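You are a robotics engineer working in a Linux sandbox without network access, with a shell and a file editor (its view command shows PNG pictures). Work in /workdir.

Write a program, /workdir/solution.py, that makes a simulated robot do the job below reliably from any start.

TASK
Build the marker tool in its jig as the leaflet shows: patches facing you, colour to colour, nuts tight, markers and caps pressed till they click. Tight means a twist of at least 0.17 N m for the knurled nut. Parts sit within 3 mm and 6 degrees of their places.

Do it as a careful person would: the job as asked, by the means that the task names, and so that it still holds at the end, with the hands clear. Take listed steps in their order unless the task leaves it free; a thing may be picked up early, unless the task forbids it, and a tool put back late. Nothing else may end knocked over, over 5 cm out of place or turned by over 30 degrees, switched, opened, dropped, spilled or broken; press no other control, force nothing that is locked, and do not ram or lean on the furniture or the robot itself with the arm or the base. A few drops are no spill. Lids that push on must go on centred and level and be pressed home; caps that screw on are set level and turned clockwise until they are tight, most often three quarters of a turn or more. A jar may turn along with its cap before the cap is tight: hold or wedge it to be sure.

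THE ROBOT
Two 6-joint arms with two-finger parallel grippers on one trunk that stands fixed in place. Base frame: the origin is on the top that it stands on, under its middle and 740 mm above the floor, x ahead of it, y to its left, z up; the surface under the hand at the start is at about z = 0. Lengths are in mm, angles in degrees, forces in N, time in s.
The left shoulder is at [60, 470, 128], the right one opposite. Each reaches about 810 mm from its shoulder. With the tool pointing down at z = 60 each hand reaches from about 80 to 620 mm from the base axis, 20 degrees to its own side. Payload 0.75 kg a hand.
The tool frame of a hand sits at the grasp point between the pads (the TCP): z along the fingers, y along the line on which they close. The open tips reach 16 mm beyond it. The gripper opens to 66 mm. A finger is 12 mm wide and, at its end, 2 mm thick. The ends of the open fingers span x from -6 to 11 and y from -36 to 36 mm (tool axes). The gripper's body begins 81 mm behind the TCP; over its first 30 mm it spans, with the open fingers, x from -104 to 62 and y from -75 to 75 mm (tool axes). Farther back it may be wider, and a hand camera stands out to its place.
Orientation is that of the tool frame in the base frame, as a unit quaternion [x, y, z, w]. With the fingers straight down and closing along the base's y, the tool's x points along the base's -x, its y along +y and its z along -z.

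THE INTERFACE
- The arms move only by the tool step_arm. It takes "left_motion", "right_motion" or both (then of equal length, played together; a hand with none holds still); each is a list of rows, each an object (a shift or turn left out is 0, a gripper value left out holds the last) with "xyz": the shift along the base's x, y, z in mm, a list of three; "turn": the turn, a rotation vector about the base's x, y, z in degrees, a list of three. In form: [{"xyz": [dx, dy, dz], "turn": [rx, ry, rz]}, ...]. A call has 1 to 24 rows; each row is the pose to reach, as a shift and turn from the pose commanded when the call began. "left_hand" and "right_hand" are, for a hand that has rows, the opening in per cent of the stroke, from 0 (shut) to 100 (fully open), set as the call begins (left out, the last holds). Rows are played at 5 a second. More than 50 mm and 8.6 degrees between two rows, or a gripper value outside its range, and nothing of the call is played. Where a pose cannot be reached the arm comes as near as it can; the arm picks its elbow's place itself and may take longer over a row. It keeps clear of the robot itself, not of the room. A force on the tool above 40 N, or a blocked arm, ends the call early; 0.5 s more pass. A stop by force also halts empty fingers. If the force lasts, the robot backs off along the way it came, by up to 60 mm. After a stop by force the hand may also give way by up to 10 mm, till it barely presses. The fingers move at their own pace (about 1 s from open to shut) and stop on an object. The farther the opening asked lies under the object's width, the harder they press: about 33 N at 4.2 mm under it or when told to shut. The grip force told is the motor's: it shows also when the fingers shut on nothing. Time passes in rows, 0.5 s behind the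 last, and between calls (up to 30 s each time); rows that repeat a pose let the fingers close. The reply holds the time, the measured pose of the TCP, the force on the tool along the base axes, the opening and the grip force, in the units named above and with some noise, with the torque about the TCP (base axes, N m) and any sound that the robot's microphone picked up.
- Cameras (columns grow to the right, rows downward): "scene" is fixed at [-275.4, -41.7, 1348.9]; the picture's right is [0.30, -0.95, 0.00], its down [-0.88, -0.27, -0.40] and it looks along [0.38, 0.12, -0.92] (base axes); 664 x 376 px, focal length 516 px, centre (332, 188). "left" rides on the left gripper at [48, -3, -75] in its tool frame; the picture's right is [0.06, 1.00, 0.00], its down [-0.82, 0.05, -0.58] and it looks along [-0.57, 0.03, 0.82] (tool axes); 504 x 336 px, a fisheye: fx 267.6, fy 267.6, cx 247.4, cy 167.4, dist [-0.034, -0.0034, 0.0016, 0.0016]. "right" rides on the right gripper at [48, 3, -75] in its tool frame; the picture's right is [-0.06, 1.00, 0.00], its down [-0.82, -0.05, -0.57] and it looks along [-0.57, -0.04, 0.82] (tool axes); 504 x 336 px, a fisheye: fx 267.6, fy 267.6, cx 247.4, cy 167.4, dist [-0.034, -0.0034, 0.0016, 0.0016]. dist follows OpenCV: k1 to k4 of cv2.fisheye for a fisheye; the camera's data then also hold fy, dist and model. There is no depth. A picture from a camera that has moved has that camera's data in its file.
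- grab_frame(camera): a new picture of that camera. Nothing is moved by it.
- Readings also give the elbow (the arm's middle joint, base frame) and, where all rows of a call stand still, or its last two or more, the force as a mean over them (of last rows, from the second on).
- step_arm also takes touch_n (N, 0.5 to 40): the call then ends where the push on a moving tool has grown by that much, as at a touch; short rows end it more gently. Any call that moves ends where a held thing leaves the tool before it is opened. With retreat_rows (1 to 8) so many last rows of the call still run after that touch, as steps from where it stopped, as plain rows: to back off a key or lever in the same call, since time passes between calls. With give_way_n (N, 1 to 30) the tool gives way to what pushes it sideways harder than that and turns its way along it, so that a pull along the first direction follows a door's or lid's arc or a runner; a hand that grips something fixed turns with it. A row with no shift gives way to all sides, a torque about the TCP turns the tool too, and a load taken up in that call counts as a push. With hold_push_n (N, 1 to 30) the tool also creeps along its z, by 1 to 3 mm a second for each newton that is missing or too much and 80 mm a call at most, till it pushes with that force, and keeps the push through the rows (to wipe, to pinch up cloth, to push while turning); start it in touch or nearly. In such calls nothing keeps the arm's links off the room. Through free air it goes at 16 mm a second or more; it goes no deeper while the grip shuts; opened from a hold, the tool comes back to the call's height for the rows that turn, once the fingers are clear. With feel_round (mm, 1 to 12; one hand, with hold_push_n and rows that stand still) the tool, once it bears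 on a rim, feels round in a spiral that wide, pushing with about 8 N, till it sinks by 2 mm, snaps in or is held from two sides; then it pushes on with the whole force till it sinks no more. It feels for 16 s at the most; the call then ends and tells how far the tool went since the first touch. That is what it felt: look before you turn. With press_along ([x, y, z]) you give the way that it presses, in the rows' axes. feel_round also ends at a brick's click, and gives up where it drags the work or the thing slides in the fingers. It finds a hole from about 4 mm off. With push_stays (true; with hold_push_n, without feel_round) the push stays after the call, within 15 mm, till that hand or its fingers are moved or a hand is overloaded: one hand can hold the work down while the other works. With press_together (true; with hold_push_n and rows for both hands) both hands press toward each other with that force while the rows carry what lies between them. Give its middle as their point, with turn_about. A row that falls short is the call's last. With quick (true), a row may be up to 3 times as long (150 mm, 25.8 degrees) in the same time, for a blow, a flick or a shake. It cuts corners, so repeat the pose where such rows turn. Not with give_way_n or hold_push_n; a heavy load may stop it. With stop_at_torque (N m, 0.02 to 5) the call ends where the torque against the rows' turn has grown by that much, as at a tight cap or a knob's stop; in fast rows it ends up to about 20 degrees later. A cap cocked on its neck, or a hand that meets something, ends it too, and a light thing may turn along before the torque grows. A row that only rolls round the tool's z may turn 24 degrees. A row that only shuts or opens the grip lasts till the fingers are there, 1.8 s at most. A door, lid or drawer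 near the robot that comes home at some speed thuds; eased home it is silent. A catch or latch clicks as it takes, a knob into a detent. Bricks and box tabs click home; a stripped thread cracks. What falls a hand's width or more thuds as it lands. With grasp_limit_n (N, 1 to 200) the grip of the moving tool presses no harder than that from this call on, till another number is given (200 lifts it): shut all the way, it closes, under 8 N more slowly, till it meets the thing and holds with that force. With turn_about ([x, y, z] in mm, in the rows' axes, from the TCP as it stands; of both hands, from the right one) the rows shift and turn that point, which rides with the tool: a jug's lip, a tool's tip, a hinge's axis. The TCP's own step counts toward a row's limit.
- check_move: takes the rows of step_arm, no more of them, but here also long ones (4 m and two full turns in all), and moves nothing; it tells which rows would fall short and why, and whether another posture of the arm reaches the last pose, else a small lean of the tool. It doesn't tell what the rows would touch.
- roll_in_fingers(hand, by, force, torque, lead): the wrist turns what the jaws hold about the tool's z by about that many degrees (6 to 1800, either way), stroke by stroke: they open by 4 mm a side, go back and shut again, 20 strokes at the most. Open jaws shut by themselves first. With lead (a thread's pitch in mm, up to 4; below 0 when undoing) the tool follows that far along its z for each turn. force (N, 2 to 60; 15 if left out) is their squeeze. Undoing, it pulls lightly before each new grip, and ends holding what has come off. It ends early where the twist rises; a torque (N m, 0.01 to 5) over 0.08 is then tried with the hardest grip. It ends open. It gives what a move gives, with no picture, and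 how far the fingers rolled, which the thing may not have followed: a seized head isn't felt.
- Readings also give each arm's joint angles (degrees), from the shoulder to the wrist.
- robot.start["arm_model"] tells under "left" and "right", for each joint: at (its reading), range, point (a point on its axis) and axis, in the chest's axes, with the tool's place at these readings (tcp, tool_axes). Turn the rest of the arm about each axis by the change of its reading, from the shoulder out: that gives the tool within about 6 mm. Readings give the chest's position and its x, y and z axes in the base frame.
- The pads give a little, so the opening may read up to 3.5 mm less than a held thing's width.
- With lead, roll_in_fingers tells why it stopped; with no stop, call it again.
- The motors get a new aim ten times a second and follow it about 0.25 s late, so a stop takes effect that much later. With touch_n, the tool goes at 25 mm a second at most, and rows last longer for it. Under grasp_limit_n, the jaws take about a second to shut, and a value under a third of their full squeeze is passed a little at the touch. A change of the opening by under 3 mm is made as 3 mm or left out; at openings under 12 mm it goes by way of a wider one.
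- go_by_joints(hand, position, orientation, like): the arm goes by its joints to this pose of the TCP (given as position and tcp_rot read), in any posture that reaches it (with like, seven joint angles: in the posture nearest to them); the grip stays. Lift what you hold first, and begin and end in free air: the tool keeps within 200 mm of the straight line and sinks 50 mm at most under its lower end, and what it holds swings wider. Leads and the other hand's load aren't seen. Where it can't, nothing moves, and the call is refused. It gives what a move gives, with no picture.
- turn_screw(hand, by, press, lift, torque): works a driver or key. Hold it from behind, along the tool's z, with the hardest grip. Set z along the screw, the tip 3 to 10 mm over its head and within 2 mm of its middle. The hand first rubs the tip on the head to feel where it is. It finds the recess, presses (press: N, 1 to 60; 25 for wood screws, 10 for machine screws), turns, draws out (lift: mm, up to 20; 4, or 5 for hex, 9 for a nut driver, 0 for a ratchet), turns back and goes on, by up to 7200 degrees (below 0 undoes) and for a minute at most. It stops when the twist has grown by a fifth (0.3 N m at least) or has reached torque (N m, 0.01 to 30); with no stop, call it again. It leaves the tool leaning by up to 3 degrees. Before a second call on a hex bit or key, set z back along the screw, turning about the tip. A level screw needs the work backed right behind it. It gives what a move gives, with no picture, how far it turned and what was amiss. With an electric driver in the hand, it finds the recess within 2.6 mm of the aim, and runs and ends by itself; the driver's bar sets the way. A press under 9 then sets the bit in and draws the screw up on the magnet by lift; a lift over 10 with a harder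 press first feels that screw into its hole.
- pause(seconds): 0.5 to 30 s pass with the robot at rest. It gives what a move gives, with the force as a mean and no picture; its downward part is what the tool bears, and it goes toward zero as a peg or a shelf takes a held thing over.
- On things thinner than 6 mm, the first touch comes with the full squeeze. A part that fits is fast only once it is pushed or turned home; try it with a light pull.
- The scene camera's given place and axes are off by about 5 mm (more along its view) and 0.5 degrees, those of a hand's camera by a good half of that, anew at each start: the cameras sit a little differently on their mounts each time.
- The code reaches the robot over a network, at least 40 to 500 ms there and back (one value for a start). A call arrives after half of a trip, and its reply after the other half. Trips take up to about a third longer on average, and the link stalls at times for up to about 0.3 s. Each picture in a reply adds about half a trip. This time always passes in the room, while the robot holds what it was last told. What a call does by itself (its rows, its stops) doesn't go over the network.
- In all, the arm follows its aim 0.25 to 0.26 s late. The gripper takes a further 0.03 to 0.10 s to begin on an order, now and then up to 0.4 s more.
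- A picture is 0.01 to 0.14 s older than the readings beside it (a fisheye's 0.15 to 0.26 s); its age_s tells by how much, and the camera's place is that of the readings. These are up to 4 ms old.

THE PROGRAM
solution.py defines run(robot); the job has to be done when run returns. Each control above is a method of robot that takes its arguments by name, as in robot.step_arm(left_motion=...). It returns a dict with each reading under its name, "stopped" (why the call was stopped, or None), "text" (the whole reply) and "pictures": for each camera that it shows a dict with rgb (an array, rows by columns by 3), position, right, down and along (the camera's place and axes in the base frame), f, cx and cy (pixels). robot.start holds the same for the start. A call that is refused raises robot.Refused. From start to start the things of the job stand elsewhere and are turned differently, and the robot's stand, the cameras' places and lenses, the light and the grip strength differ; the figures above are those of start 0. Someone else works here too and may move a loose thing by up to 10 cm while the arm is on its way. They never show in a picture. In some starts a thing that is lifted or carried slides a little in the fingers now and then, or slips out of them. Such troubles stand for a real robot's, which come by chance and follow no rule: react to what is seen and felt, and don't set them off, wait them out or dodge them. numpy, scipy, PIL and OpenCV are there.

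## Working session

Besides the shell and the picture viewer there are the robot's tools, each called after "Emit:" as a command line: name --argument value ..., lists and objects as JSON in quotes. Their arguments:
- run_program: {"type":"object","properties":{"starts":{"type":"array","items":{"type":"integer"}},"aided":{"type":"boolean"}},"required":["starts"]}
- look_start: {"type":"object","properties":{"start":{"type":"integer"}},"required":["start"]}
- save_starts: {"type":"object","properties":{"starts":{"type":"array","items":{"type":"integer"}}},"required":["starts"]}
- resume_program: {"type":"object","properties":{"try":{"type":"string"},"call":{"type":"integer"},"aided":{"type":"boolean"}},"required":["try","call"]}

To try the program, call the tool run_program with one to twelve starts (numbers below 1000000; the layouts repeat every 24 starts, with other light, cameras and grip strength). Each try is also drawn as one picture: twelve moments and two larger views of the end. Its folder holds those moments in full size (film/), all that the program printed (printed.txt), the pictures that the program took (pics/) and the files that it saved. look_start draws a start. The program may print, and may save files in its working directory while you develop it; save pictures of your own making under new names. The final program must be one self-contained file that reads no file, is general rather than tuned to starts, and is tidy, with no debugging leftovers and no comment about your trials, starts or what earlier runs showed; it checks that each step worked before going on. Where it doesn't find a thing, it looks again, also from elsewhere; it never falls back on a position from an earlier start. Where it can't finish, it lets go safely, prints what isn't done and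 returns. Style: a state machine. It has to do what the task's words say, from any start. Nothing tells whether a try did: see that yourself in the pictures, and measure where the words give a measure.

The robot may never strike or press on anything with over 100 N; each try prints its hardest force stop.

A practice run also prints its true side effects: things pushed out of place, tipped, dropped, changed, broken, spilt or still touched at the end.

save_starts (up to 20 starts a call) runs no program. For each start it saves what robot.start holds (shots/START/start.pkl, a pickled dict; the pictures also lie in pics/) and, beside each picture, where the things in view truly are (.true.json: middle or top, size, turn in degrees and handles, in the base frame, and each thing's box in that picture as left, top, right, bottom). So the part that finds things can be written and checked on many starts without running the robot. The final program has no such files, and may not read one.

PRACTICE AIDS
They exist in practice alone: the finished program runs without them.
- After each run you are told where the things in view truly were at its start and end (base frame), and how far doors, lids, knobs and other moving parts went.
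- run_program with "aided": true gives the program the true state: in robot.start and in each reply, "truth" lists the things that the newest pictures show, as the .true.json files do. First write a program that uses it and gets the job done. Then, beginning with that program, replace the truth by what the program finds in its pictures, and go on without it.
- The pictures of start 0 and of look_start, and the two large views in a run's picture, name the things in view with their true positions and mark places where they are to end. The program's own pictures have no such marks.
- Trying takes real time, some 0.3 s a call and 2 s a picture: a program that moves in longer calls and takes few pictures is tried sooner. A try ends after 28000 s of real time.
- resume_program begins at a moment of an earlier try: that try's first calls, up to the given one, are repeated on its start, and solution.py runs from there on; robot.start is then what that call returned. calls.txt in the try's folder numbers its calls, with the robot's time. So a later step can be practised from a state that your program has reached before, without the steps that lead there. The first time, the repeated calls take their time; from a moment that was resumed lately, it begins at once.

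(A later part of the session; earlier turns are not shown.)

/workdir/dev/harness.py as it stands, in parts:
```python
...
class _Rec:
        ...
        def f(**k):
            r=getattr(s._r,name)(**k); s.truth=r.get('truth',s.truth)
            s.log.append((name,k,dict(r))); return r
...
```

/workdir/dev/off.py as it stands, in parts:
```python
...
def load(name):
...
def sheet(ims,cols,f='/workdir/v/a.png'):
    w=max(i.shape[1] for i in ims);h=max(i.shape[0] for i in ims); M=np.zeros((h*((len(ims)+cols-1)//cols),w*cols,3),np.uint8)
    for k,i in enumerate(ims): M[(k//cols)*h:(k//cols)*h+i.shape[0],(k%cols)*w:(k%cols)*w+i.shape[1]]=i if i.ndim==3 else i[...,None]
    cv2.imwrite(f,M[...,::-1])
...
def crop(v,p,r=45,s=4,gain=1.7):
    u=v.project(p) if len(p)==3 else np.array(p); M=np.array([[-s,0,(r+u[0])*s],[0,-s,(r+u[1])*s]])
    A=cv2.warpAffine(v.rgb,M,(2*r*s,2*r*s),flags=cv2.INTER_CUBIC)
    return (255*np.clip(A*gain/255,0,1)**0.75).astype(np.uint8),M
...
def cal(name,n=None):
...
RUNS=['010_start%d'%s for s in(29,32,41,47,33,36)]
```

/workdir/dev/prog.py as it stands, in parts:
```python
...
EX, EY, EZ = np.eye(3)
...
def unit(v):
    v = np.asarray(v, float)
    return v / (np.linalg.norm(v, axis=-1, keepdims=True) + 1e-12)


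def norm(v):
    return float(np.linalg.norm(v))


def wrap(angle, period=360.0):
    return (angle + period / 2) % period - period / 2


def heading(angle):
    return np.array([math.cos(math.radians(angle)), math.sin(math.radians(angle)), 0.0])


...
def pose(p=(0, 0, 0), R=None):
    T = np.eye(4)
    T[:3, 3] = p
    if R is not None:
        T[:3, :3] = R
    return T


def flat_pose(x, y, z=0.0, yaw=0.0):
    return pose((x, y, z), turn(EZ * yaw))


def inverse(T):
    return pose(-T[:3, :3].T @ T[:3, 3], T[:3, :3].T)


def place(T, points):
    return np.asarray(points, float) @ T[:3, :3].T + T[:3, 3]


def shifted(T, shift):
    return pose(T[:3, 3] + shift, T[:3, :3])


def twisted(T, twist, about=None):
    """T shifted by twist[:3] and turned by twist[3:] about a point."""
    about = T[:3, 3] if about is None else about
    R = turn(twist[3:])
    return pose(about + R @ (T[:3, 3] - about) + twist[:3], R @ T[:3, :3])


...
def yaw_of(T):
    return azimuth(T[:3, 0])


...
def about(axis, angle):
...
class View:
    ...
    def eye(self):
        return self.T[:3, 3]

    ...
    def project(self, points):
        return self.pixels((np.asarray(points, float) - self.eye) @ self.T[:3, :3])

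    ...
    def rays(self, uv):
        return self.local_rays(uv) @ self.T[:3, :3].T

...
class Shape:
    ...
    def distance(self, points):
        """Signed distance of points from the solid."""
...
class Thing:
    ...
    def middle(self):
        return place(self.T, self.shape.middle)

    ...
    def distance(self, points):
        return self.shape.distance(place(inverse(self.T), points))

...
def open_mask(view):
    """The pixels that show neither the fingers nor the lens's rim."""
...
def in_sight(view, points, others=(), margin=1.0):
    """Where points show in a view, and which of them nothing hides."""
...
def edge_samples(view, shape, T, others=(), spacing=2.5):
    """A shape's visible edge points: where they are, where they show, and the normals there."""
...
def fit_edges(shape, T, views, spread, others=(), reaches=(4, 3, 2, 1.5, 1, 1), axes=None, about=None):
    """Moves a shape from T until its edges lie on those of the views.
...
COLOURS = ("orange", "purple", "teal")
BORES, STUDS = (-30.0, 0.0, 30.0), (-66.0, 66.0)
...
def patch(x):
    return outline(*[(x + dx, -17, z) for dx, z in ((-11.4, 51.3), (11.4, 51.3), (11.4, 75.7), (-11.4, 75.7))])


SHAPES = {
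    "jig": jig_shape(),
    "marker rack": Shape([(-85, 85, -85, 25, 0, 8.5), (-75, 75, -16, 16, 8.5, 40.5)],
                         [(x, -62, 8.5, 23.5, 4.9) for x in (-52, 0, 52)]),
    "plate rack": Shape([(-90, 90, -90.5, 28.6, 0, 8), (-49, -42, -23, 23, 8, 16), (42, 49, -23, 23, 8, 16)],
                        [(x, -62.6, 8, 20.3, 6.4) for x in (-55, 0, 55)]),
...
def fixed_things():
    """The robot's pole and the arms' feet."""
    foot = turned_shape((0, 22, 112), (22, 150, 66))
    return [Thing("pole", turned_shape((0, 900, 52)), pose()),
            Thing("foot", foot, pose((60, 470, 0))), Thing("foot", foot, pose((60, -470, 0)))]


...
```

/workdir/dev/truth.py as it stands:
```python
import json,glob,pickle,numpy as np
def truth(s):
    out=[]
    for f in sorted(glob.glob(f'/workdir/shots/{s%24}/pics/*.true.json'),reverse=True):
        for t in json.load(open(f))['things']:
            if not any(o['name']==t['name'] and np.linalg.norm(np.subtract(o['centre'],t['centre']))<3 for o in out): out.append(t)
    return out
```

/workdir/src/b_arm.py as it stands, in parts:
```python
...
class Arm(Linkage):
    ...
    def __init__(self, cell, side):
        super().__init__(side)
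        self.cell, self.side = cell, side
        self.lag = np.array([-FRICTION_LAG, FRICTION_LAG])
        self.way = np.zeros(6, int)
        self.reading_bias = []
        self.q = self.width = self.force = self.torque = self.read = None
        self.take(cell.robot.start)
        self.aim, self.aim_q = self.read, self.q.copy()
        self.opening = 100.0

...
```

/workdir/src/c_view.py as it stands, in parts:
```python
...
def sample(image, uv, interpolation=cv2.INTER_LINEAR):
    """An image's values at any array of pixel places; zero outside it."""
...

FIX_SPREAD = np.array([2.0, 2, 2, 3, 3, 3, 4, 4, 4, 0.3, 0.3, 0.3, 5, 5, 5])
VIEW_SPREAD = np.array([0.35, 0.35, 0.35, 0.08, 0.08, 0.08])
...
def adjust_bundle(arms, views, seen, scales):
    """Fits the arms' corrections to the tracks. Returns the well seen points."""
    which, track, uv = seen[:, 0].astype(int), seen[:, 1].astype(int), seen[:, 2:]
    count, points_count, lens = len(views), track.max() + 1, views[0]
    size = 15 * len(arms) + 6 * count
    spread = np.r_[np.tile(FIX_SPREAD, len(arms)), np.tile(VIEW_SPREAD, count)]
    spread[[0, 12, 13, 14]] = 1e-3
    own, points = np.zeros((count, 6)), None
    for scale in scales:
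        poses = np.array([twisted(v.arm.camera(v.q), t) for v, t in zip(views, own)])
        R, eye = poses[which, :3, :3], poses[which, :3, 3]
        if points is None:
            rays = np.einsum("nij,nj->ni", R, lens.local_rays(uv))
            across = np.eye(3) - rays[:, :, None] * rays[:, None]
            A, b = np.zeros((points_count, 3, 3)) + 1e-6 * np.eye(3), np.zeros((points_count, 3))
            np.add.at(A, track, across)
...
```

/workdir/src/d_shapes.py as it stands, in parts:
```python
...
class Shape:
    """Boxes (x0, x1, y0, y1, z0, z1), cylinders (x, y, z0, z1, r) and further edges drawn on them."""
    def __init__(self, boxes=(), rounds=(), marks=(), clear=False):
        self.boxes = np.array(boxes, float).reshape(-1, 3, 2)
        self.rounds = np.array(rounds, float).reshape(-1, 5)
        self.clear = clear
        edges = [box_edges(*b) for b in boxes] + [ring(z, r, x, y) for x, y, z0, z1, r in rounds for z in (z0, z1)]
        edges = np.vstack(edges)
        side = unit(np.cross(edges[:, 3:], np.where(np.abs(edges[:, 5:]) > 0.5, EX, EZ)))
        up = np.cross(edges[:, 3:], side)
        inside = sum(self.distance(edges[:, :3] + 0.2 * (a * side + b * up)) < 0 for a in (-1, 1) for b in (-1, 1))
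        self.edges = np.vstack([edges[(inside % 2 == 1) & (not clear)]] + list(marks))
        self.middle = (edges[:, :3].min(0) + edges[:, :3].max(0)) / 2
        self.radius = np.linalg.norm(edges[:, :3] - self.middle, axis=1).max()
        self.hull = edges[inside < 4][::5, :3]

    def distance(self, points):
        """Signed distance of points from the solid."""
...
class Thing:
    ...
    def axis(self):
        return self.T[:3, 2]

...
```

View /workdir/v/a.png

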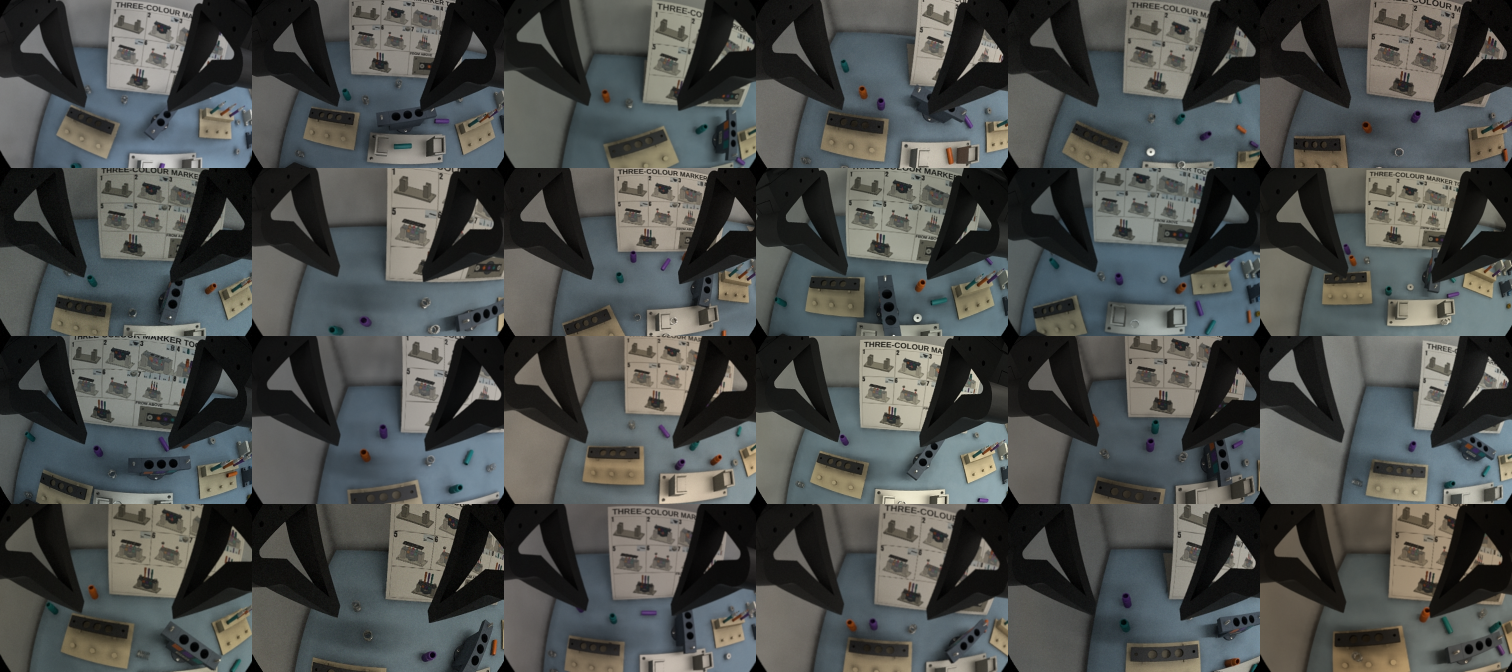

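```bash
cd /workdir; python3 - <<'E'
s=open('src/c_view.py').read()
s=s.replace("FIX_SPREAD = np.array([2.0, 2, 2, 3, 3, 3, 4, 4, 4, 0.3, 0.3, 0.3, 5, 5, 5])","FIX_SPREAD = np.array([1.0, 0.6, 0.8, 2, 2, 2.5, 3, 3, 3, 0.3, 0.3, 0.1, 4, 4, 3])")
s=s.replace("    spread[[0, 12, 13, 14]] = 1e-3\n","")
open('src/c_view.py','w').write(s)
E
rm runs/010*/cal.pkl
cat > src/h_find.py <<'E'


# ------------------------------------------------------------ finding things

BENCH = (0.0, 620.0, -290.0, 660.0)


class Chart:
    """A grid over a part of the bench, onto which the views are laid at a chosen height."""

    def __init__(self, views, bounds=BENCH, step=2.0):
        self.views, self.step = views, step
        self.xy = np.stack(np.meshgrid(np.arange(*bounds[:2], step), np.arange(*bounds[2:], step), indexing="ij"), -1)
        self.fields = {}

    def points(self, z):
        return np.dstack([self.xy, z + np.zeros(self.xy.shape[:2])])

    def laid(self, z, others=()):
        """For each view, its pixel under each cell, and how much it counts there."""
        points = self.points(z)
        for view in self.views:
            weight = np.clip((560 - np.linalg.norm(points - view.eye, axis=-1)) / 260, 0, 1)
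            uv = np.zeros(self.xy.shape, np.float32)
            uv[weight > 0], seen = in_sight(view, points[weight > 0], others)
            weight[weight > 0] *= seen
            yield view, uv, weight.astype(np.float32)

    def edges(self, z):
        """The edges at a height, as vectors of twice their direction."""
        if z not in self.fields:
            total, count = 0.0, 0.7
            for view, uv, weight in self.laid(z):
                image = np.log(cv2.GaussianBlur(sample(view.rgb, uv).astype(np.float32), (0, 0), 0.7) + 12)
                gx, gy = (cv2.Sobel(image, -1, *order) / 8 for order in ((0, 1), (1, 0)))
                field = np.dstack([(gx * gx - gy * gy).sum(2), 2 * (gx * gy).sum(2)])
                weight = cv2.erode(weight, np.ones((5, 5)))
                total += field * (weight / (np.hypot(field[..., 0], field[..., 1]) + 0.004))[..., None]
                count += weight
            self.fields[z] = cv2.GaussianBlur(total / count[..., None], (0, 0), 0.8)
        return self.fields[z]

    def peaks(self, score, count, apart):
        """The cells of the best scores that lie some way apart."""
        score, found = score.copy(), []
        for _ in range(count):
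            cell = np.unravel_index(score.argmax(), score.shape)
            found.append(cell)
            score[np.linalg.norm(self.xy - self.xy[cell], axis=-1) < apart] = -np.inf
        return found

    def likely_poses(self, shape, base, levels, yaws, count=3):
        """Upright poses at which a shape's level edges best match those of the chart."""
        half, scores = int(shape.radius / self.step + norm(shape.middle[:2]) / self.step) + 2, []
        for yaw in yaws:
            score = 0.0
            for level in levels:
                edges = shape.edges[(np.abs(shape.edges[:, 2] - level) < 0.1) & (np.abs(shape.edges[:, 5]) < 0.1)]
                at = np.rint(edges[:, :3] @ about(2, yaw).T / self.step).astype(int) + half
                twice = 2 * (np.arctan2(edges[:, 4], edges[:, 3]) + math.radians(yaw + 90))
                for k, part in enumerate((np.cos(twice), np.sin(twice))):
                    kernel = np.zeros((2 * half + 1,) * 2, np.float32)
                    np.add.at(kernel, (at[:, 0], at[:, 1]), part)
                    score += cv2.filter2D(self.edges(base + level)[..., k], -1, kernel, borderType=cv2.BORDER_CONSTANT)
            scores.append(score)
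        best = np.argmax(scores, axis=0)
        return [flat_pose(*self.xy[c], base, yaws[best[c]]) for c in self.peaks(np.max(scores, axis=0), count, 25)]


def nearest_views(views, point, count=7, others=()):
    """The closest views that have a point in sight."""
    around = point + np.array([(0, 0, 0), (25, 0, 0), (-25, 0, 0), (0, 25, 0), (0, -25, 0)])
    seeing = [v for v in views if norm(v.eye - point) < 520 and in_sight(v, around, others)[1].sum() > 1]
    return sorted(seeing, key=lambda v: norm(v.eye - point))[:count]


LEVELS = {"jig": (10, 84.5), "marker rack": (8.5, 40.5), "plate rack": (8,), "housing": (80,), "plate": (10,)}


def find_big(kind, chart, others, bases=(0.0,), yaws=range(0, 360, 4)):
    """The best pose of an upright thing with straight edges, and the share of its edges found."""
    shape, fits = SHAPES[kind], []
    for base in bases:
        for T in chart.likely_poses(shape, base, LEVELS[kind], yaws):
            views = nearest_views(chart.views, place(T, shape.middle))
            for turned in (T, T @ flat_pose(0, 0, 0, 180)) if kind in ("housing", "plate rack") else (T,):
                turned = shifted(turned, place(T, shape.middle) - place(turned, shape.middle))
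                fits.append(fit_edges(shape, turned, views, (4, 4, 4, 1, 1, 3), others))
    return max(fits, key=lambda fit: fit[1])
E
cd dev; cat > t13.py <<'E'
from dims import *
from truth import truth
for r in RUNS[int(sys.argv[1])::2]:
    arms,views,pts=cal(r); s=int(r.split('start')[1]); TR=truth(s); print(r); print(arms[0].fix); print(arms[1].fix)
    ch=Chart(views); found=[]
    for kind,bases in(('jig',(0,)),('housing',(0,)),('plate',(16,)),('marker rack',(0,)),('plate rack',(0,))):
        t=time.time(); T,sh=find_big(kind,ch,found,bases); found.append(Thing(kind,SHAPES[kind],T))
        tr=[t for t in TR if t['name'].endswith({'marker rack':'orange marker','plate rack':'plate'}.get(kind,kind))]
        print('  %-12s'%kind,T[:3,3],'%.2f'%yaw_of(T),np.degrees(T[:2,2]),'share %.2f'%sh,(T[:2,3]-tr[0]['centre'][:2],round(wrap(yaw_of(T)-tr[0]['yaw']),1)) if tr else '','%.1fs'%(time.time()-t))
    pickle.dump([(f.kind,f.T) for f in found],open(f'/workdir/runs/{r}/big.pkl','wb'))
E
python3 t13.py 0 > /tmp/a.txt & sleep 1; python3 t13.py 1 | grep -v '^[0-9]* [0-9]* \[' | sed 's/np.float64//;s/array//'; wait; grep -v '^[0-9]* [0-9]* \[' /tmp/a.txt| sed 's/np.float64//;s/array//'
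```

```text
010_start32
[-0.23  0.21 -0.12 -0.35  1.79 -2.42  1.16 -0.56 -1.46  0.15 -0.14  0.    0.81 -0.31  0.52]
[ 0.6   0.09  0.28 -0.65 -1.02  1.11 -2.04  0.27  0.74  0.1  -0.15  0.   -0.8   0.31 -0.52]
  jig          [266.89 166.76  -0.56] 90.55 [ 0.02 -0.18] share 0.68  8.3s
  housing      [370.23  95.66  -0.44] -21.00 [0.11 0.05] share 0.75 (([-2.77,  1.66]), 0.0) 5.4s
  plate        [255.54 455.05  15.86] 118.63 [-1.18 -0.98] share 0.76 (([-4.46,  1.05]), -179.4) 4.9s
  marker rack  [382.45 -83.41  -2.05] -105.04 [-0.04 -0.11] share 0.73 (([-0.55,  2.59]), 180.0) 9.1s
  plate rack   [255.21 455.11   0.03] -61.39 [-0.02 -0.02] share 0.62 (([-4.79,  1.11]), 0.6) 5.5s
010_start47
[ 1.22 -0.13 -0.07 -2.15 -3.18  1.99 -2.24  2.04 -2.49  0.07 -0.22 -0.   -1.4  -1.39 -0.26]
[-0.21 -0.09  0.14 -1.08 -0.58 -1.53 -1.14  3.4   0.62 -0.24  0.12 -0.01  1.4   1.39  0.26]
  jig          [228.44 164.15   0.02] 89.50 [-0.27 -0.04] share 0.74  7.5s
  housing      [323.18 187.17   0.76] 97.49 [-0.29 -0.06] share 0.70 (([ 8.18, -1.83]), -0.5) 5.2s
  plate        [358.57 434.91  17.43] 101.45 [-0.7  -0.36] share 0.67 (([10.57, -2.09]), 179.4) 5.8s
  marker rack  [382.86 -77.1   -0.56] -80.55 [-0.07  0.04] share 0.78 (([ 5.86, -2.1 ]), 179.4) 9.7s
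  plate rack   [358.38 435.     1.35] -78.46 [-0.43 -0.26] share 0.65 (([10.38, -2.  ]), -0.5) 4.6s
010_start36
[-0.76  0.22 -0.81  2.03  1.47  0.04  0.32 -2.03 -1.29  0.04 -0.32  0.    1.59  0.74  1.08]
[ 0.88  0.27 -0.28 -1.86 -1.44 -1.99 -2.89 -0.64  2.5  -0.14  0.07 -0.   -1.59 -0.74 -1.08]
  jig          [222.2  165.04   1.07] 90.11 [-0.2  -0.14] share 0.78  9.7s
  housing      [336.24 108.02   1.16] -86.41 [-0.   -0.11] share 0.75 (([2.24, 0.02]), 0.6) 5.3s
  plate        [252.93 371.27  17.82] 84.72 [-1.94 -0.23] share 0.77 (([ 1.93, -0.73]), 179.7) 4.4s
  marker rack  [ 326.13 -116.14   -0.59] -86.95 [ 0.14 -0.2 ] share 0.72 (([ 2.13, -0.14]), -180.0) 7.0s
  plate rack   [252.7  371.13   2.2 ] -95.28 [-0.31 -0.52] share 0.71 (([ 1.7 , -0.87]), -0.3) 4.4s
010_start29
[-0.32  0.3   0.02  1.52 -0.53  3.73 -2.37 -1.03 -1.29 -0.01 -0.04 -0.    0.75  0.98  1.24]
[ 0.45  0.06  0.06 -1.46 -0.12 -0.06 -1.7  -1.62 -2.6   0.04  0.03  0.   -0.75 -0.98 -1.24]
  jig          [220.24 163.77  -0.28] 89.87 [ 0.24 -0.18] share 0.77  11.0s
  housing      [ 49.36 253.76   1.64] -119.91 [ 0.31 -0.04] share 0.75 (([ 0.36, -1.24]), -179.9) 6.9s
  plate        [284.64 456.18  16.41] 106.00 [-0.54 -0.45] share 0.80 (([ 1.64, -0.82]), 180.0) 5.3s
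  marker rack  [366.57 -72.08  -1.96] -87.11 [ 0.03 -0.31] share 0.65 (([-0.43, -1.08]), 179.9) 9.7s
  plate rack   [284.23 456.2   -0.12] -73.86 [ 0.37 -0.05] share 0.68 (([ 1.23, -0.8 ]), 0.1) 4.4s
010_start41
[-0.12 -0.1   0.15 -0.93  1.45  2.05  0.07  2.23 -2.53 -0.1  -0.08 -0.01  0.59 -0.59  0.07]
[ 0.49 -0.19  0.44 -0.27 -1.02  0.96 -6.04  1.56  1.6   0.04  0.05 -0.   -0.59  0.59 -0.08]
  jig          [266.62 216.27   0.83] 90.41 [-0.26  0.01] share 0.70  8.6s
  housing      [437.2  217.51   1.21] 60.08 [-0.04  0.02] share 0.72 (([-3.8 ,  2.51]), -179.9) 4.6s
  plate        [367.17 470.61  16.63] 87.85 [ 1.54 -0.12] share 0.73 (([-5.83,  1.61]), -179.2) 4.8s
  marker rack  [392.95 -27.62  -0.42] -89.68 [ 0.22 -0.19] share 0.77 (([-2.05,  2.38]), -179.7) 10.6s
  plate rack   [367.05 470.71   0.69] -92.15 [0.01 0.1 ] share 0.66 (([-5.95,  1.71]), 0.9) 6.0s
010_start33
[ 0.3  -0.56  0.32 -0.63 -1.39  0.5  -0.06 -3.68  1.02  0.14 -0.56  0.   -0.34 -0.86  0.15]
[-0.04  0.06 -0.42 -0.48  1.07  0.09  0.   -0.37 -3.96  0.04  0.08  0.    0.34  0.86 -0.14]
  jig          [222.1  165.16  -0.32] 89.89 [-0.33 -0.01] share 0.71  9.1s
  housing      [298.   197.23   0.78] -169.69 [ 1.43 -0.27] share 0.70 (([1.  , 0.23]), 0.3) 5.5s
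  plate        [364.52 356.8   16.5 ] 95.04 [-0.27 -0.05] share 0.79 (([ 2.52, -0.2 ]), -180.0) 4.3s
  marker rack  [364.74 -84.52  -0.76] -82.46 [-0.25  0.  ] share 0.73 (([0.74, 0.48]), 179.5) 8.8s
  plate rack   [364.47 356.42   0.86] -84.80 [-0.47 -0.33] share 0.68 (([ 2.47, -0.58]), 0.2) 5.6s
```

```bash
cd /workdir/dev; cat >> off.py <<'E'
def big(r): return [Thing(k,SHAPES[k],T) for k,T in pickle.load(open(f'/workdir/runs/{r}/big.pkl','rb'))]
def to_mine(r):
    from truth import truth
    TR=truth(int(r.split('start')[1])); B={t.kind:t for t in big(r)}
    a=np.array([[t for t in TR if t['name'].endswith(n)][0]['centre'][:2] for n in('housing','plate','orange marker')]); b=np.array([B[k].T[:2,3] for k in('housing','plate','marker rack')])
    A,Bc=a-a.mean(0),b-b.mean(0); th=np.arctan2((A[:,0]*Bc[:,1]-A[:,1]*Bc[:,0]).sum(),(A*Bc).sum()); R=about(2,np.degrees(th))
    T=pose(np.r_[b.mean(0),0]-R@np.r_[a.mean(0),0],R)
    for t in TR: t['p']=place(T,t['centre'])
    return TR
E
cat > t14.py <<'E'
from dims import *
ims=[]
for r in RUNS:
    arms,views,pts=cal(r); TR=to_mine(r); B=big(r); print(r)
    G=np.array([(x,y,0.) for x in range(60,460,10) for y in range(-200,580,10)])
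    G=G[np.min([b.distance(G+(0,0,4)) for b in B+fixed_things()],0)>15]
    lc=lambda c:np.c_[np.log((c[:,0]+2)/(c[:,1]+2)),np.log((c[:,2]+2)/(c[:,1]+2)),np.log(c.mean(1)+2)]
    mat={}
    for v in views:
        v.sm=cv2.GaussianBlur(v.rgb.astype(np.float32),(0,0),1); uv,s=in_sight(v,G,B); v.mat=np.median(lc(sample(v.sm,uv[s])),0)
    for a in arms:
        M=np.array([v.mat for v in views if v.arm is a]); print('  mat',np.median(M,0),M.std(0),end='')
    print()
    P={}
    for t in TR:
        if t['name'].split()[0] in COLOURS: P.setdefault(t['name'].split()[0],[]).append((t['p'],B))
    P['wood']=[(place(B[3].T,(25,-40,9)),B),(place(B[4].T,(25,-50,9)),B)]; P['jig']=[(place(B[0].T,(0,0,11.5)),B)]
    for k in P:
        X=np.array([lc(sample(v.sm,v.project(p)[None]))[0]-v.mat for p,o in P[k] for v in views if norm(v.eye-p)<420 and in_sight(v,p[None],o)[1][0]])
        print('   %-7s'%k,len(X),*np.percentile(X,[10,50,90],axis=0).T)
    for t in TR:
        if t['name'].endswith(('spring','knurled nut')):
            V=nearest_views(views,t['p'],20,B); V=[v for v in V if in_sight(v,t['p'][None],B)[1][0]][:4]
            row=[crop(v,t['p'],24,1,1.5)[0] for v in V]+[np.zeros((48,48,3),np.uint8)]*4
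            ims.append(cv2.resize(np.hstack(row[:4]),None,fx=2,fy=2,interpolation=cv2.INTER_CUBIC))
sheet(ims,4)
E
python3 t14.py
```

```text
010_start29
  mat [-0.14  0.06  4.7 ] [0.   0.   0.06]  mat [-0.17  0.08  4.85] [0.   0.   0.08]
   orange  21 [0.29 0.8  0.88] [-1.27 -0.9  -0.22] [-0.97 -0.51 -0.13]
   purple  22 [0.25 0.54 0.62] [-0.    0.6   0.77] [-0.9  -0.68 -0.09]
   teal    17 [-1.28 -0.71 -0.3 ] [-0.14 -0.08 -0.07] [-0.95 -0.78 -0.13]
   wood    6 [0.23 0.23 0.25] [-0.32 -0.3  -0.29] [-0.02  0.21  0.27]
   jig     5 [0.17 0.18 0.18] [-0.17 -0.15 -0.15] [-0.21  0.28  0.51]
010_start32
  mat [-0.17  0.06  4.73] [0.   0.   0.09]  mat [-0.18  0.07  5.06] [0.01 0.   0.07]
   orange  14 [0.35 0.75 0.83] [-1.05 -0.73 -0.24] [-0.63 -0.19 -0.05]
   purple  18 [0.26 0.55 0.63] [0.07 0.63 0.76] [-0.78 -0.49 -0.18]
   teal    15 [-1.18 -0.75 -0.23] [-0.13 -0.08 -0.04] [-1.03 -0.74 -0.08]
   wood    5 [0.24 0.24 0.25] [-0.32 -0.28 -0.28] [-0.08  0.14  0.33]
   jig     4 [0.17 0.18 0.18] [-0.17 -0.16 -0.15] [-0.    0.07  0.23]
010_start41
  mat [-0.17  0.07  4.7 ] [0.   0.   0.09]  mat [-0.14  0.05  4.77] [0.   0.   0.05]
   orange  17 [0.46 0.81 0.85] [-1.11 -0.91 -0.36] [-0.74 -0.32  0.02]
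   purple  17 [0.24 0.49 0.65] [0.01 0.51 0.77] [-1.08 -0.38 -0.2 ]
   teal    19 [-1.07 -0.74 -0.37] [-0.14 -0.08 -0.07] [-1.13 -0.73 -0.21]
   wood    6 [0.23 0.24 0.25] [-0.32 -0.31 -0.3 ] [-0.03  0.14  0.26]
   jig     5 [0.17 0.18 0.18] [-0.17 -0.15 -0.15] [0.06 0.26 0.39]
010_start47
  mat [-0.1   0.04  4.69] [0.   0.   0.08]  mat [-0.09  0.04  4.83] [0.   0.   0.09]
   orange  24 [0.44 0.8  0.85] [-1.17 -0.86 -0.37] [-0.74 -0.46  0.03]
   purple  18 [0.3  0.57 0.63] [0.1  0.6  0.76] [-0.7  -0.44 -0.15]
   teal    23 [-1.11 -0.97 -0.34] [-0.12 -0.08 -0.06] [-0.91 -0.72 -0.31]
   wood    7 [0.22 0.24 0.25] [-0.32 -0.31 -0.29] [-0.01  0.09  0.35]
   jig     4 [0.17 0.17 0.19] [-0.16 -0.16 -0.15] [-0.26  0.3   0.5 ]
010_start33
  mat [-0.16  0.05  4.51] [0.   0.   0.11]  mat [-0.19  0.07  4.78] [0.   0.   0.06]
   orange  21 [0.38 0.79 0.86] [-1.2  -0.85 -0.27] [-0.62 -0.33 -0.02]
   purple  16 [0.24 0.53 0.67] [-0.    0.53  0.8 ] [-0.66 -0.44 -0.18]
   teal    20 [-1.31 -0.79 -0.42] [-0.13 -0.08 -0.07] [-0.91 -0.48 -0.1 ]
   wood    6 [0.24 0.25 0.25] [-0.31 -0.31 -0.3 ] [0.   0.04 0.26]
   jig     4 [0.17 0.18 0.18] [-0.17 -0.16 -0.15] [-0.19  0.26  0.42]
010_start36
  mat [-0.13  0.04  4.71] [0.   0.   0.12]  mat [-0.17  0.04  4.77] [0.   0.   0.03]
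   orange  17 [0.45 0.7  0.86] [-1.15 -0.61 -0.25] [-0.7  -0.48  0.01]
   purple  17 [0.32 0.58 0.67] [0.14 0.71 0.81] [-1.05 -0.73 -0.29]
   teal    17 [-1.21 -0.83 -0.11] [-0.12 -0.08 -0.07] [-0.96 -0.4  -0.28]
   wood    5 [0.23 0.23 0.25] [-0.31 -0.28 -0.28] [-0.09  0.28  0.49]
   jig     5 [0.17 0.18 0.18] [-0.18 -0.15 -0.15] [-0.3   0.24  0.5 ]
```

View /workdir/v/a.png

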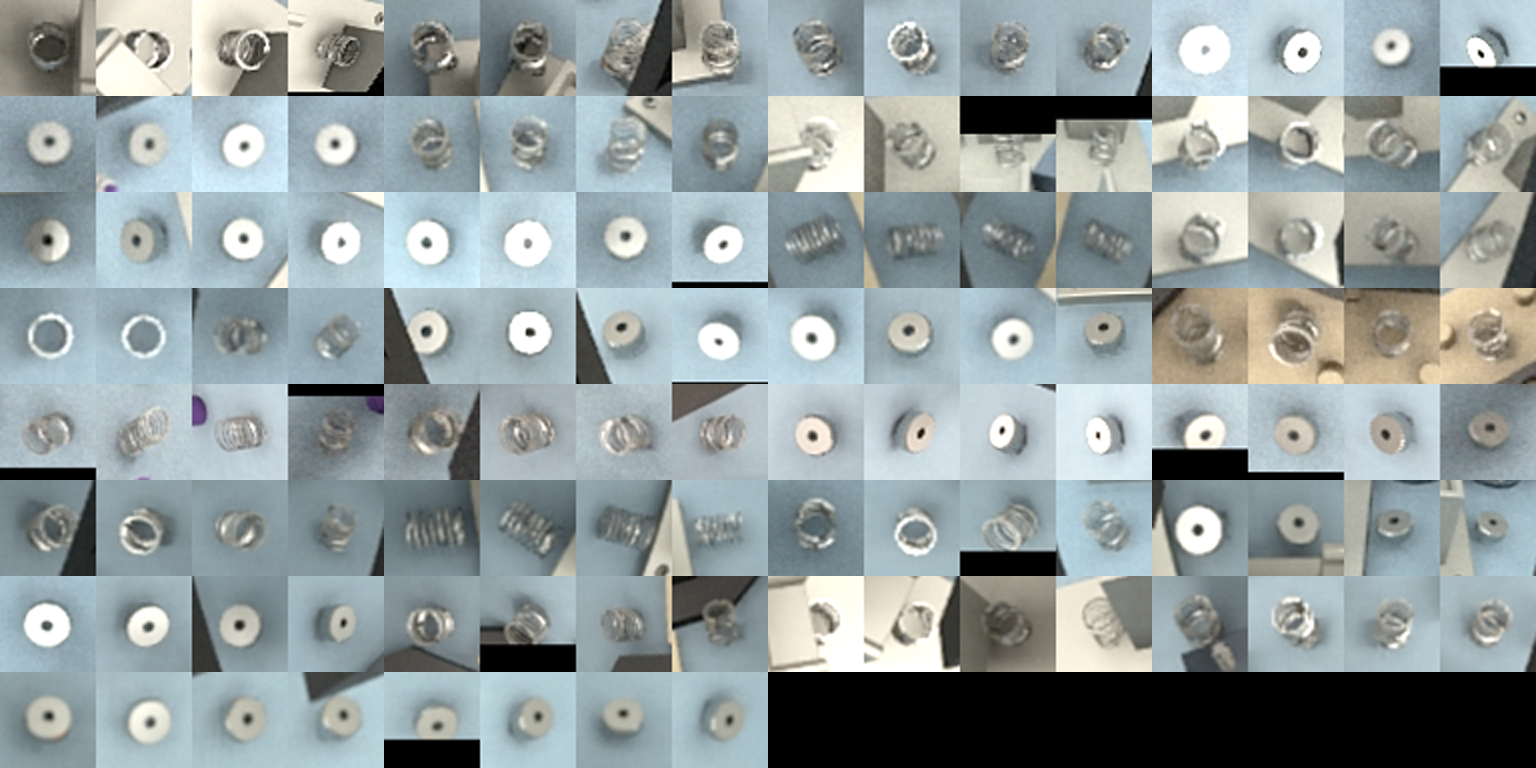

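```bash
cd /workdir; cat >> src/h_find.py <<'E'


# Colours are log(R / G), log(B / G), counted from a neutral grey.
HUES = {"orange": (0.64, -0.77), "purple": (0.44, 0.9), "teal": (-1.0, 0.05)}
MAT_COLOUR = np.array([-0.18, 0.15])


def chroma(view):
    if "chroma" not in view.cache:
        light = np.log(cv2.GaussianBlur(view.rgb.astype(np.float32), (0, 0), 0.8) + 3)
        view.cache["chroma"] = light[..., ::2] - light[..., 1:2]
    return view.cache["chroma"] - view.arm.cast


def balance_colours(arm, views):
    """Takes a camera's colour cast from the mat, which fills most of the bench."""
    points, arm.cast = Chart([], (80, 460, -200, 560), 12).points(0).reshape(-1, 3), np.zeros(2, np.float32)
    seen = [sample(chroma(v), uv[ok]) for v in views if v.arm is arm for uv, ok in [in_sight(v, points)]]
    arm.cast = (np.median(np.vstack(seen), axis=0) - MAT_COLOUR).astype(np.float32)


def evidence(view, colour):
    """From 0 to 1, how much each pixel looks like a colour or, with none, like a spring's thin wire."""
    if ("evidence", colour) not in view.cache:
        if colour:
            a, b = HUES[colour]
            along, off = chroma(view) @ np.float32((a, b)), np.abs(chroma(view) @ np.float32((-b, a)))
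            value = (along - 1.1 * np.maximum(off - 0.08, 0) - 0.22) / 0.2
        else:
            smooth = cv2.GaussianBlur(view.rgb, (0, 0), 0.8).astype(np.float32)
            plain = cv2.GaussianBlur(cv2.medianBlur(view.rgb, 9), (0, 0), 0.8).astype(np.float32)
            fine = cv2.GaussianBlur(np.linalg.norm(smooth - plain, axis=2), (0, 0), 1.2)
            value = (fine / np.median(fine[open_mask(view) > 0]) - 1.4) / 1.6
            value = cv2.morphologyEx(value, cv2.MORPH_CLOSE, cv2.getStructuringElement(cv2.MORPH_ELLIPSE, (7, 7)))
        view.cache["evidence", colour] = np.clip(value, 0, 1).astype(np.float32)
    return view.cache["evidence", colour]


def unexplained(view, colour, others):
    """The pixels where the known things give no evidence of their own."""
    mask = open_mask(view).copy()
    for thing in others:
        if thing.kind not in SHAPES or norm(thing.middle - view.eye) > 650:
            continue
        if colour is None and not thing.shape.clear:
            for u, v in edge_samples(view, thing.shape, thing.T, spacing=2)[1]:
                cv2.circle(mask, (round(u), round(v)), 3, 0, -1)
        elif thing.colour == colour and thing.kind in ("spring", "plunger", "marker", "cap"):
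            hull = cv2.convexHull(view.project(place(thing.T, thing.shape.hull)).astype(np.int32))
            cv2.polylines(cv2.fillConvexPoly(mask, hull, 0), [hull], True, 0, 5)
        elif thing.kind == "housing" and place(inverse(thing.T), view.eye)[1] < -17:
            corners = place(thing.T, patch(BORES[COLOURS.index(colour)])[:, :3])
            hull = cv2.convexHull(view.project(corners).astype(np.int32))
            cv2.polylines(cv2.fillConvexPoly(mask, hull, 0), [hull], True, 0, 5)
    return mask


class Blob:
    """The evidence for a small part round one place, against which its outline is tried."""

    def __init__(self, views, colour, others, point, size):
        self.layers = []
        for view in views:
            far = norm(point - view.eye)
            grid = np.stack(np.meshgrid(np.arange(0, 504, 4), np.arange(0, 336, 4)), -1) + 1.5
            near = np.linalg.norm(grid - view.project(point), axis=-1) < 1.3 * size * view.f / far + 6
            seen = near.astype(np.float32)
            seen[near] = in_sight(view, view.eye + view.rays(grid[near]) * (far - 16), others)[1]
            seen = (cv2.resize(seen, view.rgb.shape[1::-1]) > 0.7) * unexplained(view, colour, others)
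            both = np.dstack([(2 * evidence(view, colour) - 1) * seen, seen]) * (far / view.f) ** 2
            self.layers.append((view, np.cumsum(both, axis=1, dtype=np.float32)))

    def measure(self, shape, T):
        """The evidence inside the outline, less that against, and the area seen; both in square mm."""
        total, points = np.zeros(2), place(T, shape.rims)
        for view, sums in self.layers:
            hull = cv2.convexHull(view.project(points).astype(np.float32))[:, 0]
            hull = np.vstack([hull, hull[:1]])
            run = np.r_[0, np.cumsum(np.hypot(*np.diff(hull, axis=0).T))]
            at = np.linspace(0, run[-1], 161)
            u, v = np.interp(at, run, hull[:, 0]), np.interp(at, run, hull[:, 1])
            total += (v[2::2] - v[:-2:2]) @ sample(sums, np.c_[np.clip(u[1::2] - 0.5, 0, 503), v[1::2]])
        return total

    def climb(self, shape, T, moves, scales=(3, 1.5, 0.7)):
        """Moves a pose by the given twists while its score grows."""
        best = self.measure(shape, T)[0]
        for scale in scales:
            for _ in range(5):
                before = best
                for move in np.vstack([moves, -moves]):
                    new = twisted(T, scale * move, place(T, shape.middle))
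                    score = self.measure(shape, new)[0]
                    if score > best:
                        T, best = new, score
                if best == before:
                    break
        return T, best

    def share(self, shape, T):
        score, area = self.measure(shape, T)
        return score / (area + 100)


def support(things, xy):
    """The height of what a small part would rest on."""
    points = np.concatenate([xy, np.full(np.shape(xy)[:-1] + (1,), 4.0)], -1)
    height = np.zeros(points.shape[:-1])
    for thing in things:
        if thing.kind in ("jig", "marker rack", "plate rack"):
            height = np.where(thing.distance(points) < 1, thing.shape.boxes[0, 2, 1], height)
    return height


def lying_pose(shape, point, yaw):
    """A round part lying on a point with its z axis along a heading."""
    R = np.c_[-EZ, heading(yaw + 90), heading(yaw)]
    return pose(point + EZ * shape.rounds[:, 4].max() - R @ shape.middle, R)


SLIDES, SPIN = np.eye(6)[:2], np.eye(6)[5:] * 3


def blob_poses(chart, kinds, colour, others, count=4):
    """Readings (score, share, kind, pose) of the places where a colour, or wire, stands out."""
    floor = support(others, chart.xy)
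    total, weights = 0.0, 0.0
    for view, uv, weight in chart.laid(floor + 10, others):
        weight = weight * sample(unexplained(view, colour, others), uv, cv2.INTER_NEAREST)
        spread = lambda image: cv2.GaussianBlur(image, (0, 0), (3 if colour else 5) / chart.step)
        total, weights = total + spread(sample(evidence(view, colour), uv) * weight), weights + spread(weight)
    score = total / (weights + 0.5) * (np.min([t.distance(chart.points(floor + 10)) for t in others], axis=0) > 4)
    readings = []
    for cell in chart.peaks(score, count, 22):
        if score[cell] < 0.2:
            break
        point = np.r_[chart.xy[cell], floor[cell]]
        blob = Blob(nearest_views(chart.views, point + 10 * EZ, 6, others), colour, others, point + 12 * EZ, 70)
        tried = []
        for kind in kinds:
            shape = SHAPES[kind]
            lying = max((lying_pose(shape, point, yaw) for yaw in range(0, 180, 15)),
                        key=lambda T: blob.measure(shape, T)[0])
            for T, moves in ((pose(point), SLIDES), (lying, np.vstack([SLIDES, SPIN]))):
                T, value = blob.climb(shape, T, moves, (4, 2, 1))
                tried.append((value, blob.share(shape, T), kind, T))
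        readings.append(max(tried, key=lambda reading: reading[0]))
    return readings
E
python3 - <<'E'
s=open('/workdir/src/d_shapes.py').read()
s=s.replace("        self.hull = edges[inside < 4][::5, :3]\n","""        self.hull = edges[inside < 4][::5, :3]
        self.rims = edges[::3, :3]
""")
open('/workdir/src/d_shapes.py','w').write(s)
s=open('/workdir/src/b_arm.py').read()
s=s.replace("        self.reading_bias = []\n","        self.reading_bias, self.cast = [], np.zeros(2, np.float32)\n")
open('/workdir/src/b_arm.py','w').write(s)
E
cd dev; cat > t15.py <<'E'
from dims import *
for r in RUNS[int(sys.argv[1])::2]:
    arms,views,pts=cal(r); TR=to_mine(r); B=big(r); print(r)
    for a in arms: balance_colours(a,views)
    h=[t for t in TR if t['name']=='tool housing'][0]
    if abs(wrap(yaw_of(B[1].T)-h['yaw']))>90: B[1].T=B[1].T@flat_pose(0,0,0,180)
    O=B+fixed_things()+[Thing('leaflet',Shape([(0,200,-215,215,0,330)]),pose(B[0].T[:3,3]+(262,0,0),about(1,35)))]+[Thing('marker',SHAPES['marker'],B[3].T@pose((x,0,8.5)),c) for x,c in((-52,'teal'),(0,'orange'),(52,'purple'))]
    ch=Chart(views,step=3)
    for colour in COLOURS+(None,):
        t=time.time(); R=blob_poses(ch,('plunger','cap') if colour else ('spring',),colour,O,4 if colour else 8); out=''
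        for val,sh,kind,T in R:
            th=Thing(kind,SHAPES[kind],T,colour); tr=min(TR,key=lambda t:norm(t['p']-th.middle)); d=norm(tr['p']-th.middle)
            ok=d<8 and tr['name'].endswith(kind) and (tr['tilt']>45)==(th.axis[2]<.7)
            out+=' | %d %.2f %s '%(val,sh,kind[:3])+('ok %.1f'%d if ok else 'XX %d,%d %s'%(*th.middle[:2],tr['name'][-8:] if d<25 else ''))
            if colour and sh>.4: O.append(th)
        print('  ',colour,out,'%.1fs'%(time.time()-t))
E
python3 t15.py 0 > /tmp/a.txt 2>&1 & sleep 1; python3 t15.py 1; wait; cat /tmp/a.txt
```

```text
010_start32
   orange  | 2904 0.73 cap ok 0.7 | 3304 0.73 cap ok 0.8 | 2845 0.91 cap XX 490,130  plunger | 68 0.38 cap XX 225,-302  3.3s
   purple  | 3420 0.80 cap ok 1.2 | 3522 0.72 plu ok 1.0 | 2296 0.65 cap XX 475,200 rker cap | 3693 0.73 plu ok 1.0 3.4s
   teal  | 3464 0.94 cap ok 0.9 | 2874 0.88 plu ok 1.4 | 3272 0.95 cap ok 0.9 | 2984 0.88 plu ok 1.4 4.8s
   None  | 3476 0.86 spr XX 127,126 rled nut | 2647 0.74 spr XX 195,144 rled nut | 2534 0.94 spr ok 0.9 | 3025 0.87 spr XX 528,-17  | 1794 0.89 spr XX 225,224 l spring | 2747 0.83 spr XX 530,-29  | 4056 0.97 spr XX 528,260  | 3421 0.97 spr XX 528,267  6.5s
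010_start47
   orange  | 3363 0.93 cap XX 429,296  plunger | 2641 0.77 cap ok 0.8 | 2804 0.76 cap ok 1.8 | 209 0.54 cap XX 181,-307  3.1s
   purple  | 3545 0.84 cap ok 1.3 | 3022 0.80 cap ok 1.1 | 2848 0.70 plu ok 1.1 | 2965 0.73 plu ok 1.3 2.9s
   teal  | 3803 0.94 cap ok 0.9 | 4746 0.91 plu ok 1.3 | 3822 0.93 cap ok 0.9 | 3877 0.94 cap ok 0.9 4.8s
   None  | 3142 0.96 spr ok 0.9 | 3450 0.87 spr XX 485,161  | 2658 0.74 spr XX 77,197 rled nut | 3871 0.92 spr XX 62,-173 rled nut | 3518 0.92 spr XX 489,262  | 3664 0.88 spr XX 477,-9  | 3053 0.82 spr XX 481,112  | 3587 0.96 spr XX 492,268  7.0s
010_start36
   orange  | 2761 0.94 cap XX 419,9  plunger | 2821 0.92 cap ok 1.3 | 2790 0.92 cap ok 1.3 | -144 -0.18 cap XX 194,-301  3.7s
   purple  | 3657 0.70 plu ok 1.0 | 2129 0.78 cap ok 0.5 | 2327 0.71 cap ok 1.5 | 3730 0.70 plu ok 1.0 4.6s
   teal  | 3769 0.92 cap ok 0.8 | 3918 0.91 cap ok 0.8 | 3646 0.92 plu ok 1.3 | 3863 0.92 plu ok 1.3 3.8s
   None  | 3553 0.90 spr XX 316,230 l spring | 3201 0.94 spr XX 480,262  | 3320 0.90 spr XX 432,-105 rled nut | 3300 0.85 spr XX 490,-149 rled nut | 3277 0.97 spr XX 489,286  | 3063 0.88 spr XX 473,175  | 3853 0.97 spr XX 487,300  | 3387 0.85 spr XX 471,-22  6.8s
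010_start29
   orange  | 2833 0.68 cap ok 3.4 | 3575 0.67 plu ok 1.2 | 3158 0.74 cap ok 5.6 | 67 0.07 cap XX 172,-299  3.8s
   purple  | 4097 0.74 plu ok 1.2 | 3140 0.84 cap ok 0.6 | 3009 0.84 cap ok 0.6 | 4068 0.73 plu ok 1.2 3.8s
   teal  | 4135 0.94 cap ok 1.3 | 4253 0.94 cap ok 1.3 | 3544 0.93 plu ok 1.3 | 3745 0.93 plu ok 1.3 4.4s
   None  | 3565 0.97 spr ok 0.5 | 3980 0.96 spr XX 480,226  | 2558 0.72 spr XX 427,-107 rled nut | 2926 0.87 spr XX 117,-4 rled nut | 3543 0.92 spr XX 480,249  | 3452 0.83 spr XX 475,118  | 3688 0.96 spr XX 481,253  | 1976 0.79 spr XX 356,-259  6.6s
010_start41
   orange  | 3242 0.73 cap ok 2.5 | 3228 0.74 cap ok 1.2 | 2701 0.89 cap XX 192,368  plunger | 416 0.30 cap XX 231,-248  3.7s
   purple  | 3824 0.90 cap ok 0.4 | 2886 0.71 plu ok 1.3 | 2364 0.39 plu XX 394,-152 rker cap | 3202 0.73 cap ok 5.0 3.7s
   teal  | 3597 0.93 cap ok 1.4 | 3667 0.94 cap ok 0.5 | 4000 0.85 plu ok 1.2 | 4097 0.93 cap ok 0.5 4.6s
   None  | 3062 0.83 spr XX 213,-62 rled nut | 3602 0.91 spr XX 257,76 rled nut | 3046 0.88 spr XX 406,-202  | 2802 0.83 spr XX 234,225 l spring | 2470 0.79 spr XX 529,421  | 2602 0.94 spr ok 0.9 | 3179 0.83 spr XX 170,260 l spring | 1910 0.87 spr XX 235,-233  6.5s
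010_start33
   orange  | 3334 0.95 cap XX 375,111  plunger | 2899 0.70 cap ok 1.9 | 2973 0.69 cap ok 1.9 | 239 0.25 cap XX 174,-303  4.0s
   purple  | 3308 0.85 cap ok 0.8 | 3338 0.85 cap ok 1.1 | 3418 0.80 plu ok 1.2 | 3605 0.80 plu ok 1.2 4.2s
   teal  | 3893 0.94 cap ok 0.9 | 4041 0.94 cap ok 0.9 | 4877 0.93 plu ok 1.8 | 5054 0.93 plu ok 1.8 4.1s
   None  | 4071 0.98 spr XX 478,243  | 4054 0.98 spr XX 477,220  | 3615 0.91 spr XX 92,58 rled nut | 3207 0.82 spr XX 202,19 l spring | 3681 0.88 spr XX 465,115  | 4063 0.98 spr XX 472,221  | 2734 0.90 spr XX 474,395 l spring | 2687 0.88 spr XX 285,120 rled nut 6.2s
```

```bash
cd /workdir/dev; cat > t16.py <<'E'
from dims import *
ims=[]
for r in RUNS[1:]:
    arms,views,pts=cal(r); TR=to_mine(r); B=big(r)
    for a in arms: balance_colours(a,views)
    for t in TR:
        col=t['name'].split()[0]
        if t['name'] in('orange plunger',) or t['name']=='coil spring':
            V=nearest_views(views,t['p'],20,B); V=[v for v in V if in_sight(v,t['p'][None],B)[1][0]][:2]; row=[]
            for v in V:
                A,M=crop(v,t['p'],24,2,1.5); E=cv2.warpAffine(evidence(v,col if col in HUES else None),M,(96,96)); row+=[A,np.dstack([E*255]*3).astype(np.uint8)]
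            ims.append(np.hstack(row))
sheet(ims,4)
E
python3 t16.py
```

```text
(no output)
```

View /workdir/v/a.png

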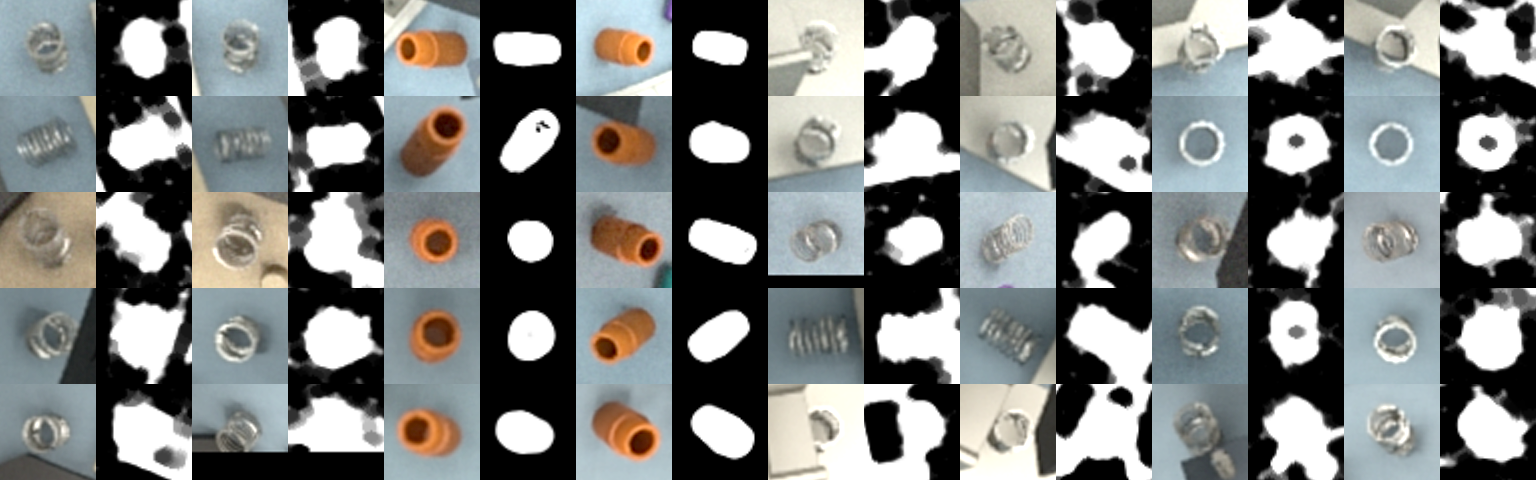

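```bash
cd /workdir/dev; cat > t17.py <<'E'
from dims import *
ims=[]
for r in RUNS:
    arms,views,pts=cal(r); B=big(r); J=B[0].T@flat_pose(0,0,0,-90); P=place(inverse(J),pts)
    Q=P[(P[:,0]>200)&(P[:,2]>5)&(np.abs(P[:,1])<260)]; best=[]
    rng=np.random.default_rng(0)
    for _ in range(500):
        a,b,c=Q[rng.choice(len(Q),3,replace=False)]; n=unit(np.cross(b-a,c-a)); m=np.abs((Q-a)@n)<1.5
        if m.sum()>np.sum(best): best=m
    q=Q[best]; co=np.linalg.lstsq(np.c_[np.ones(len(q)),q[:,1],q[:,2]],q[:,0],rcond=None)[0]
    print(r,B[0].T[:2,3],len(Q),best.sum(),'foot %.1f yaw %.1f lean %.1f'%(co[0],np.degrees(np.arctan(co[1])),np.degrees(np.arctan(co[2]))),q[:,1].min().round(),q[:,1].max().round(),q[:,2].max().round())
    ch=Chart(views,(0,700,-450,720),2.4); tot=0;w=1e-3
    ch.xy=place(J,np.dstack([ch.xy-(250,200),0*ch.xy[...,0]]))[...,:2]
    for v,uv,wt in ch.laid(0,B): tot=tot+sample(v.rgb,uv)*wt[...,None]**2; w=w+wt**2
    A=np.clip(tot/w[...,None]*1.3,0,255).astype(np.uint8); A[:,int((625+450)/2.4)]=(255,0,0); A[int(515/2.4),::4]=(255,0,0); ims.append(A[::-1,::-1])
sheet(ims,3)
E
python3 t17.py
```

```text
010_start29 [220.24 163.77] 107 95 foot 248.9 yaw 1.6 lean 30.0 -236.0 110.0 112.0
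010_start32 [266.89 166.76] 72 72 foot 245.1 yaw -1.6 lean 34.5 -183.0 212.0 103.0
010_start41 [266.62 216.27] 43 43 foot 259.5 yaw -1.0 lean 21.5 -207.0 206.0 101.0
010_start47 [228.44 164.15] 116 109 foot 249.3 yaw 1.7 lean 30.0 -186.0 227.0 135.0
010_start33 [222.1  165.16] 165 152 foot 238.5 yaw 3.0 lean 30.1 -239.0 162.0 146.0
010_start36 [222.2  165.04] 123 114 foot 244.5 yaw 2.9 lean 30.0 -187.0 153.0 131.0
```

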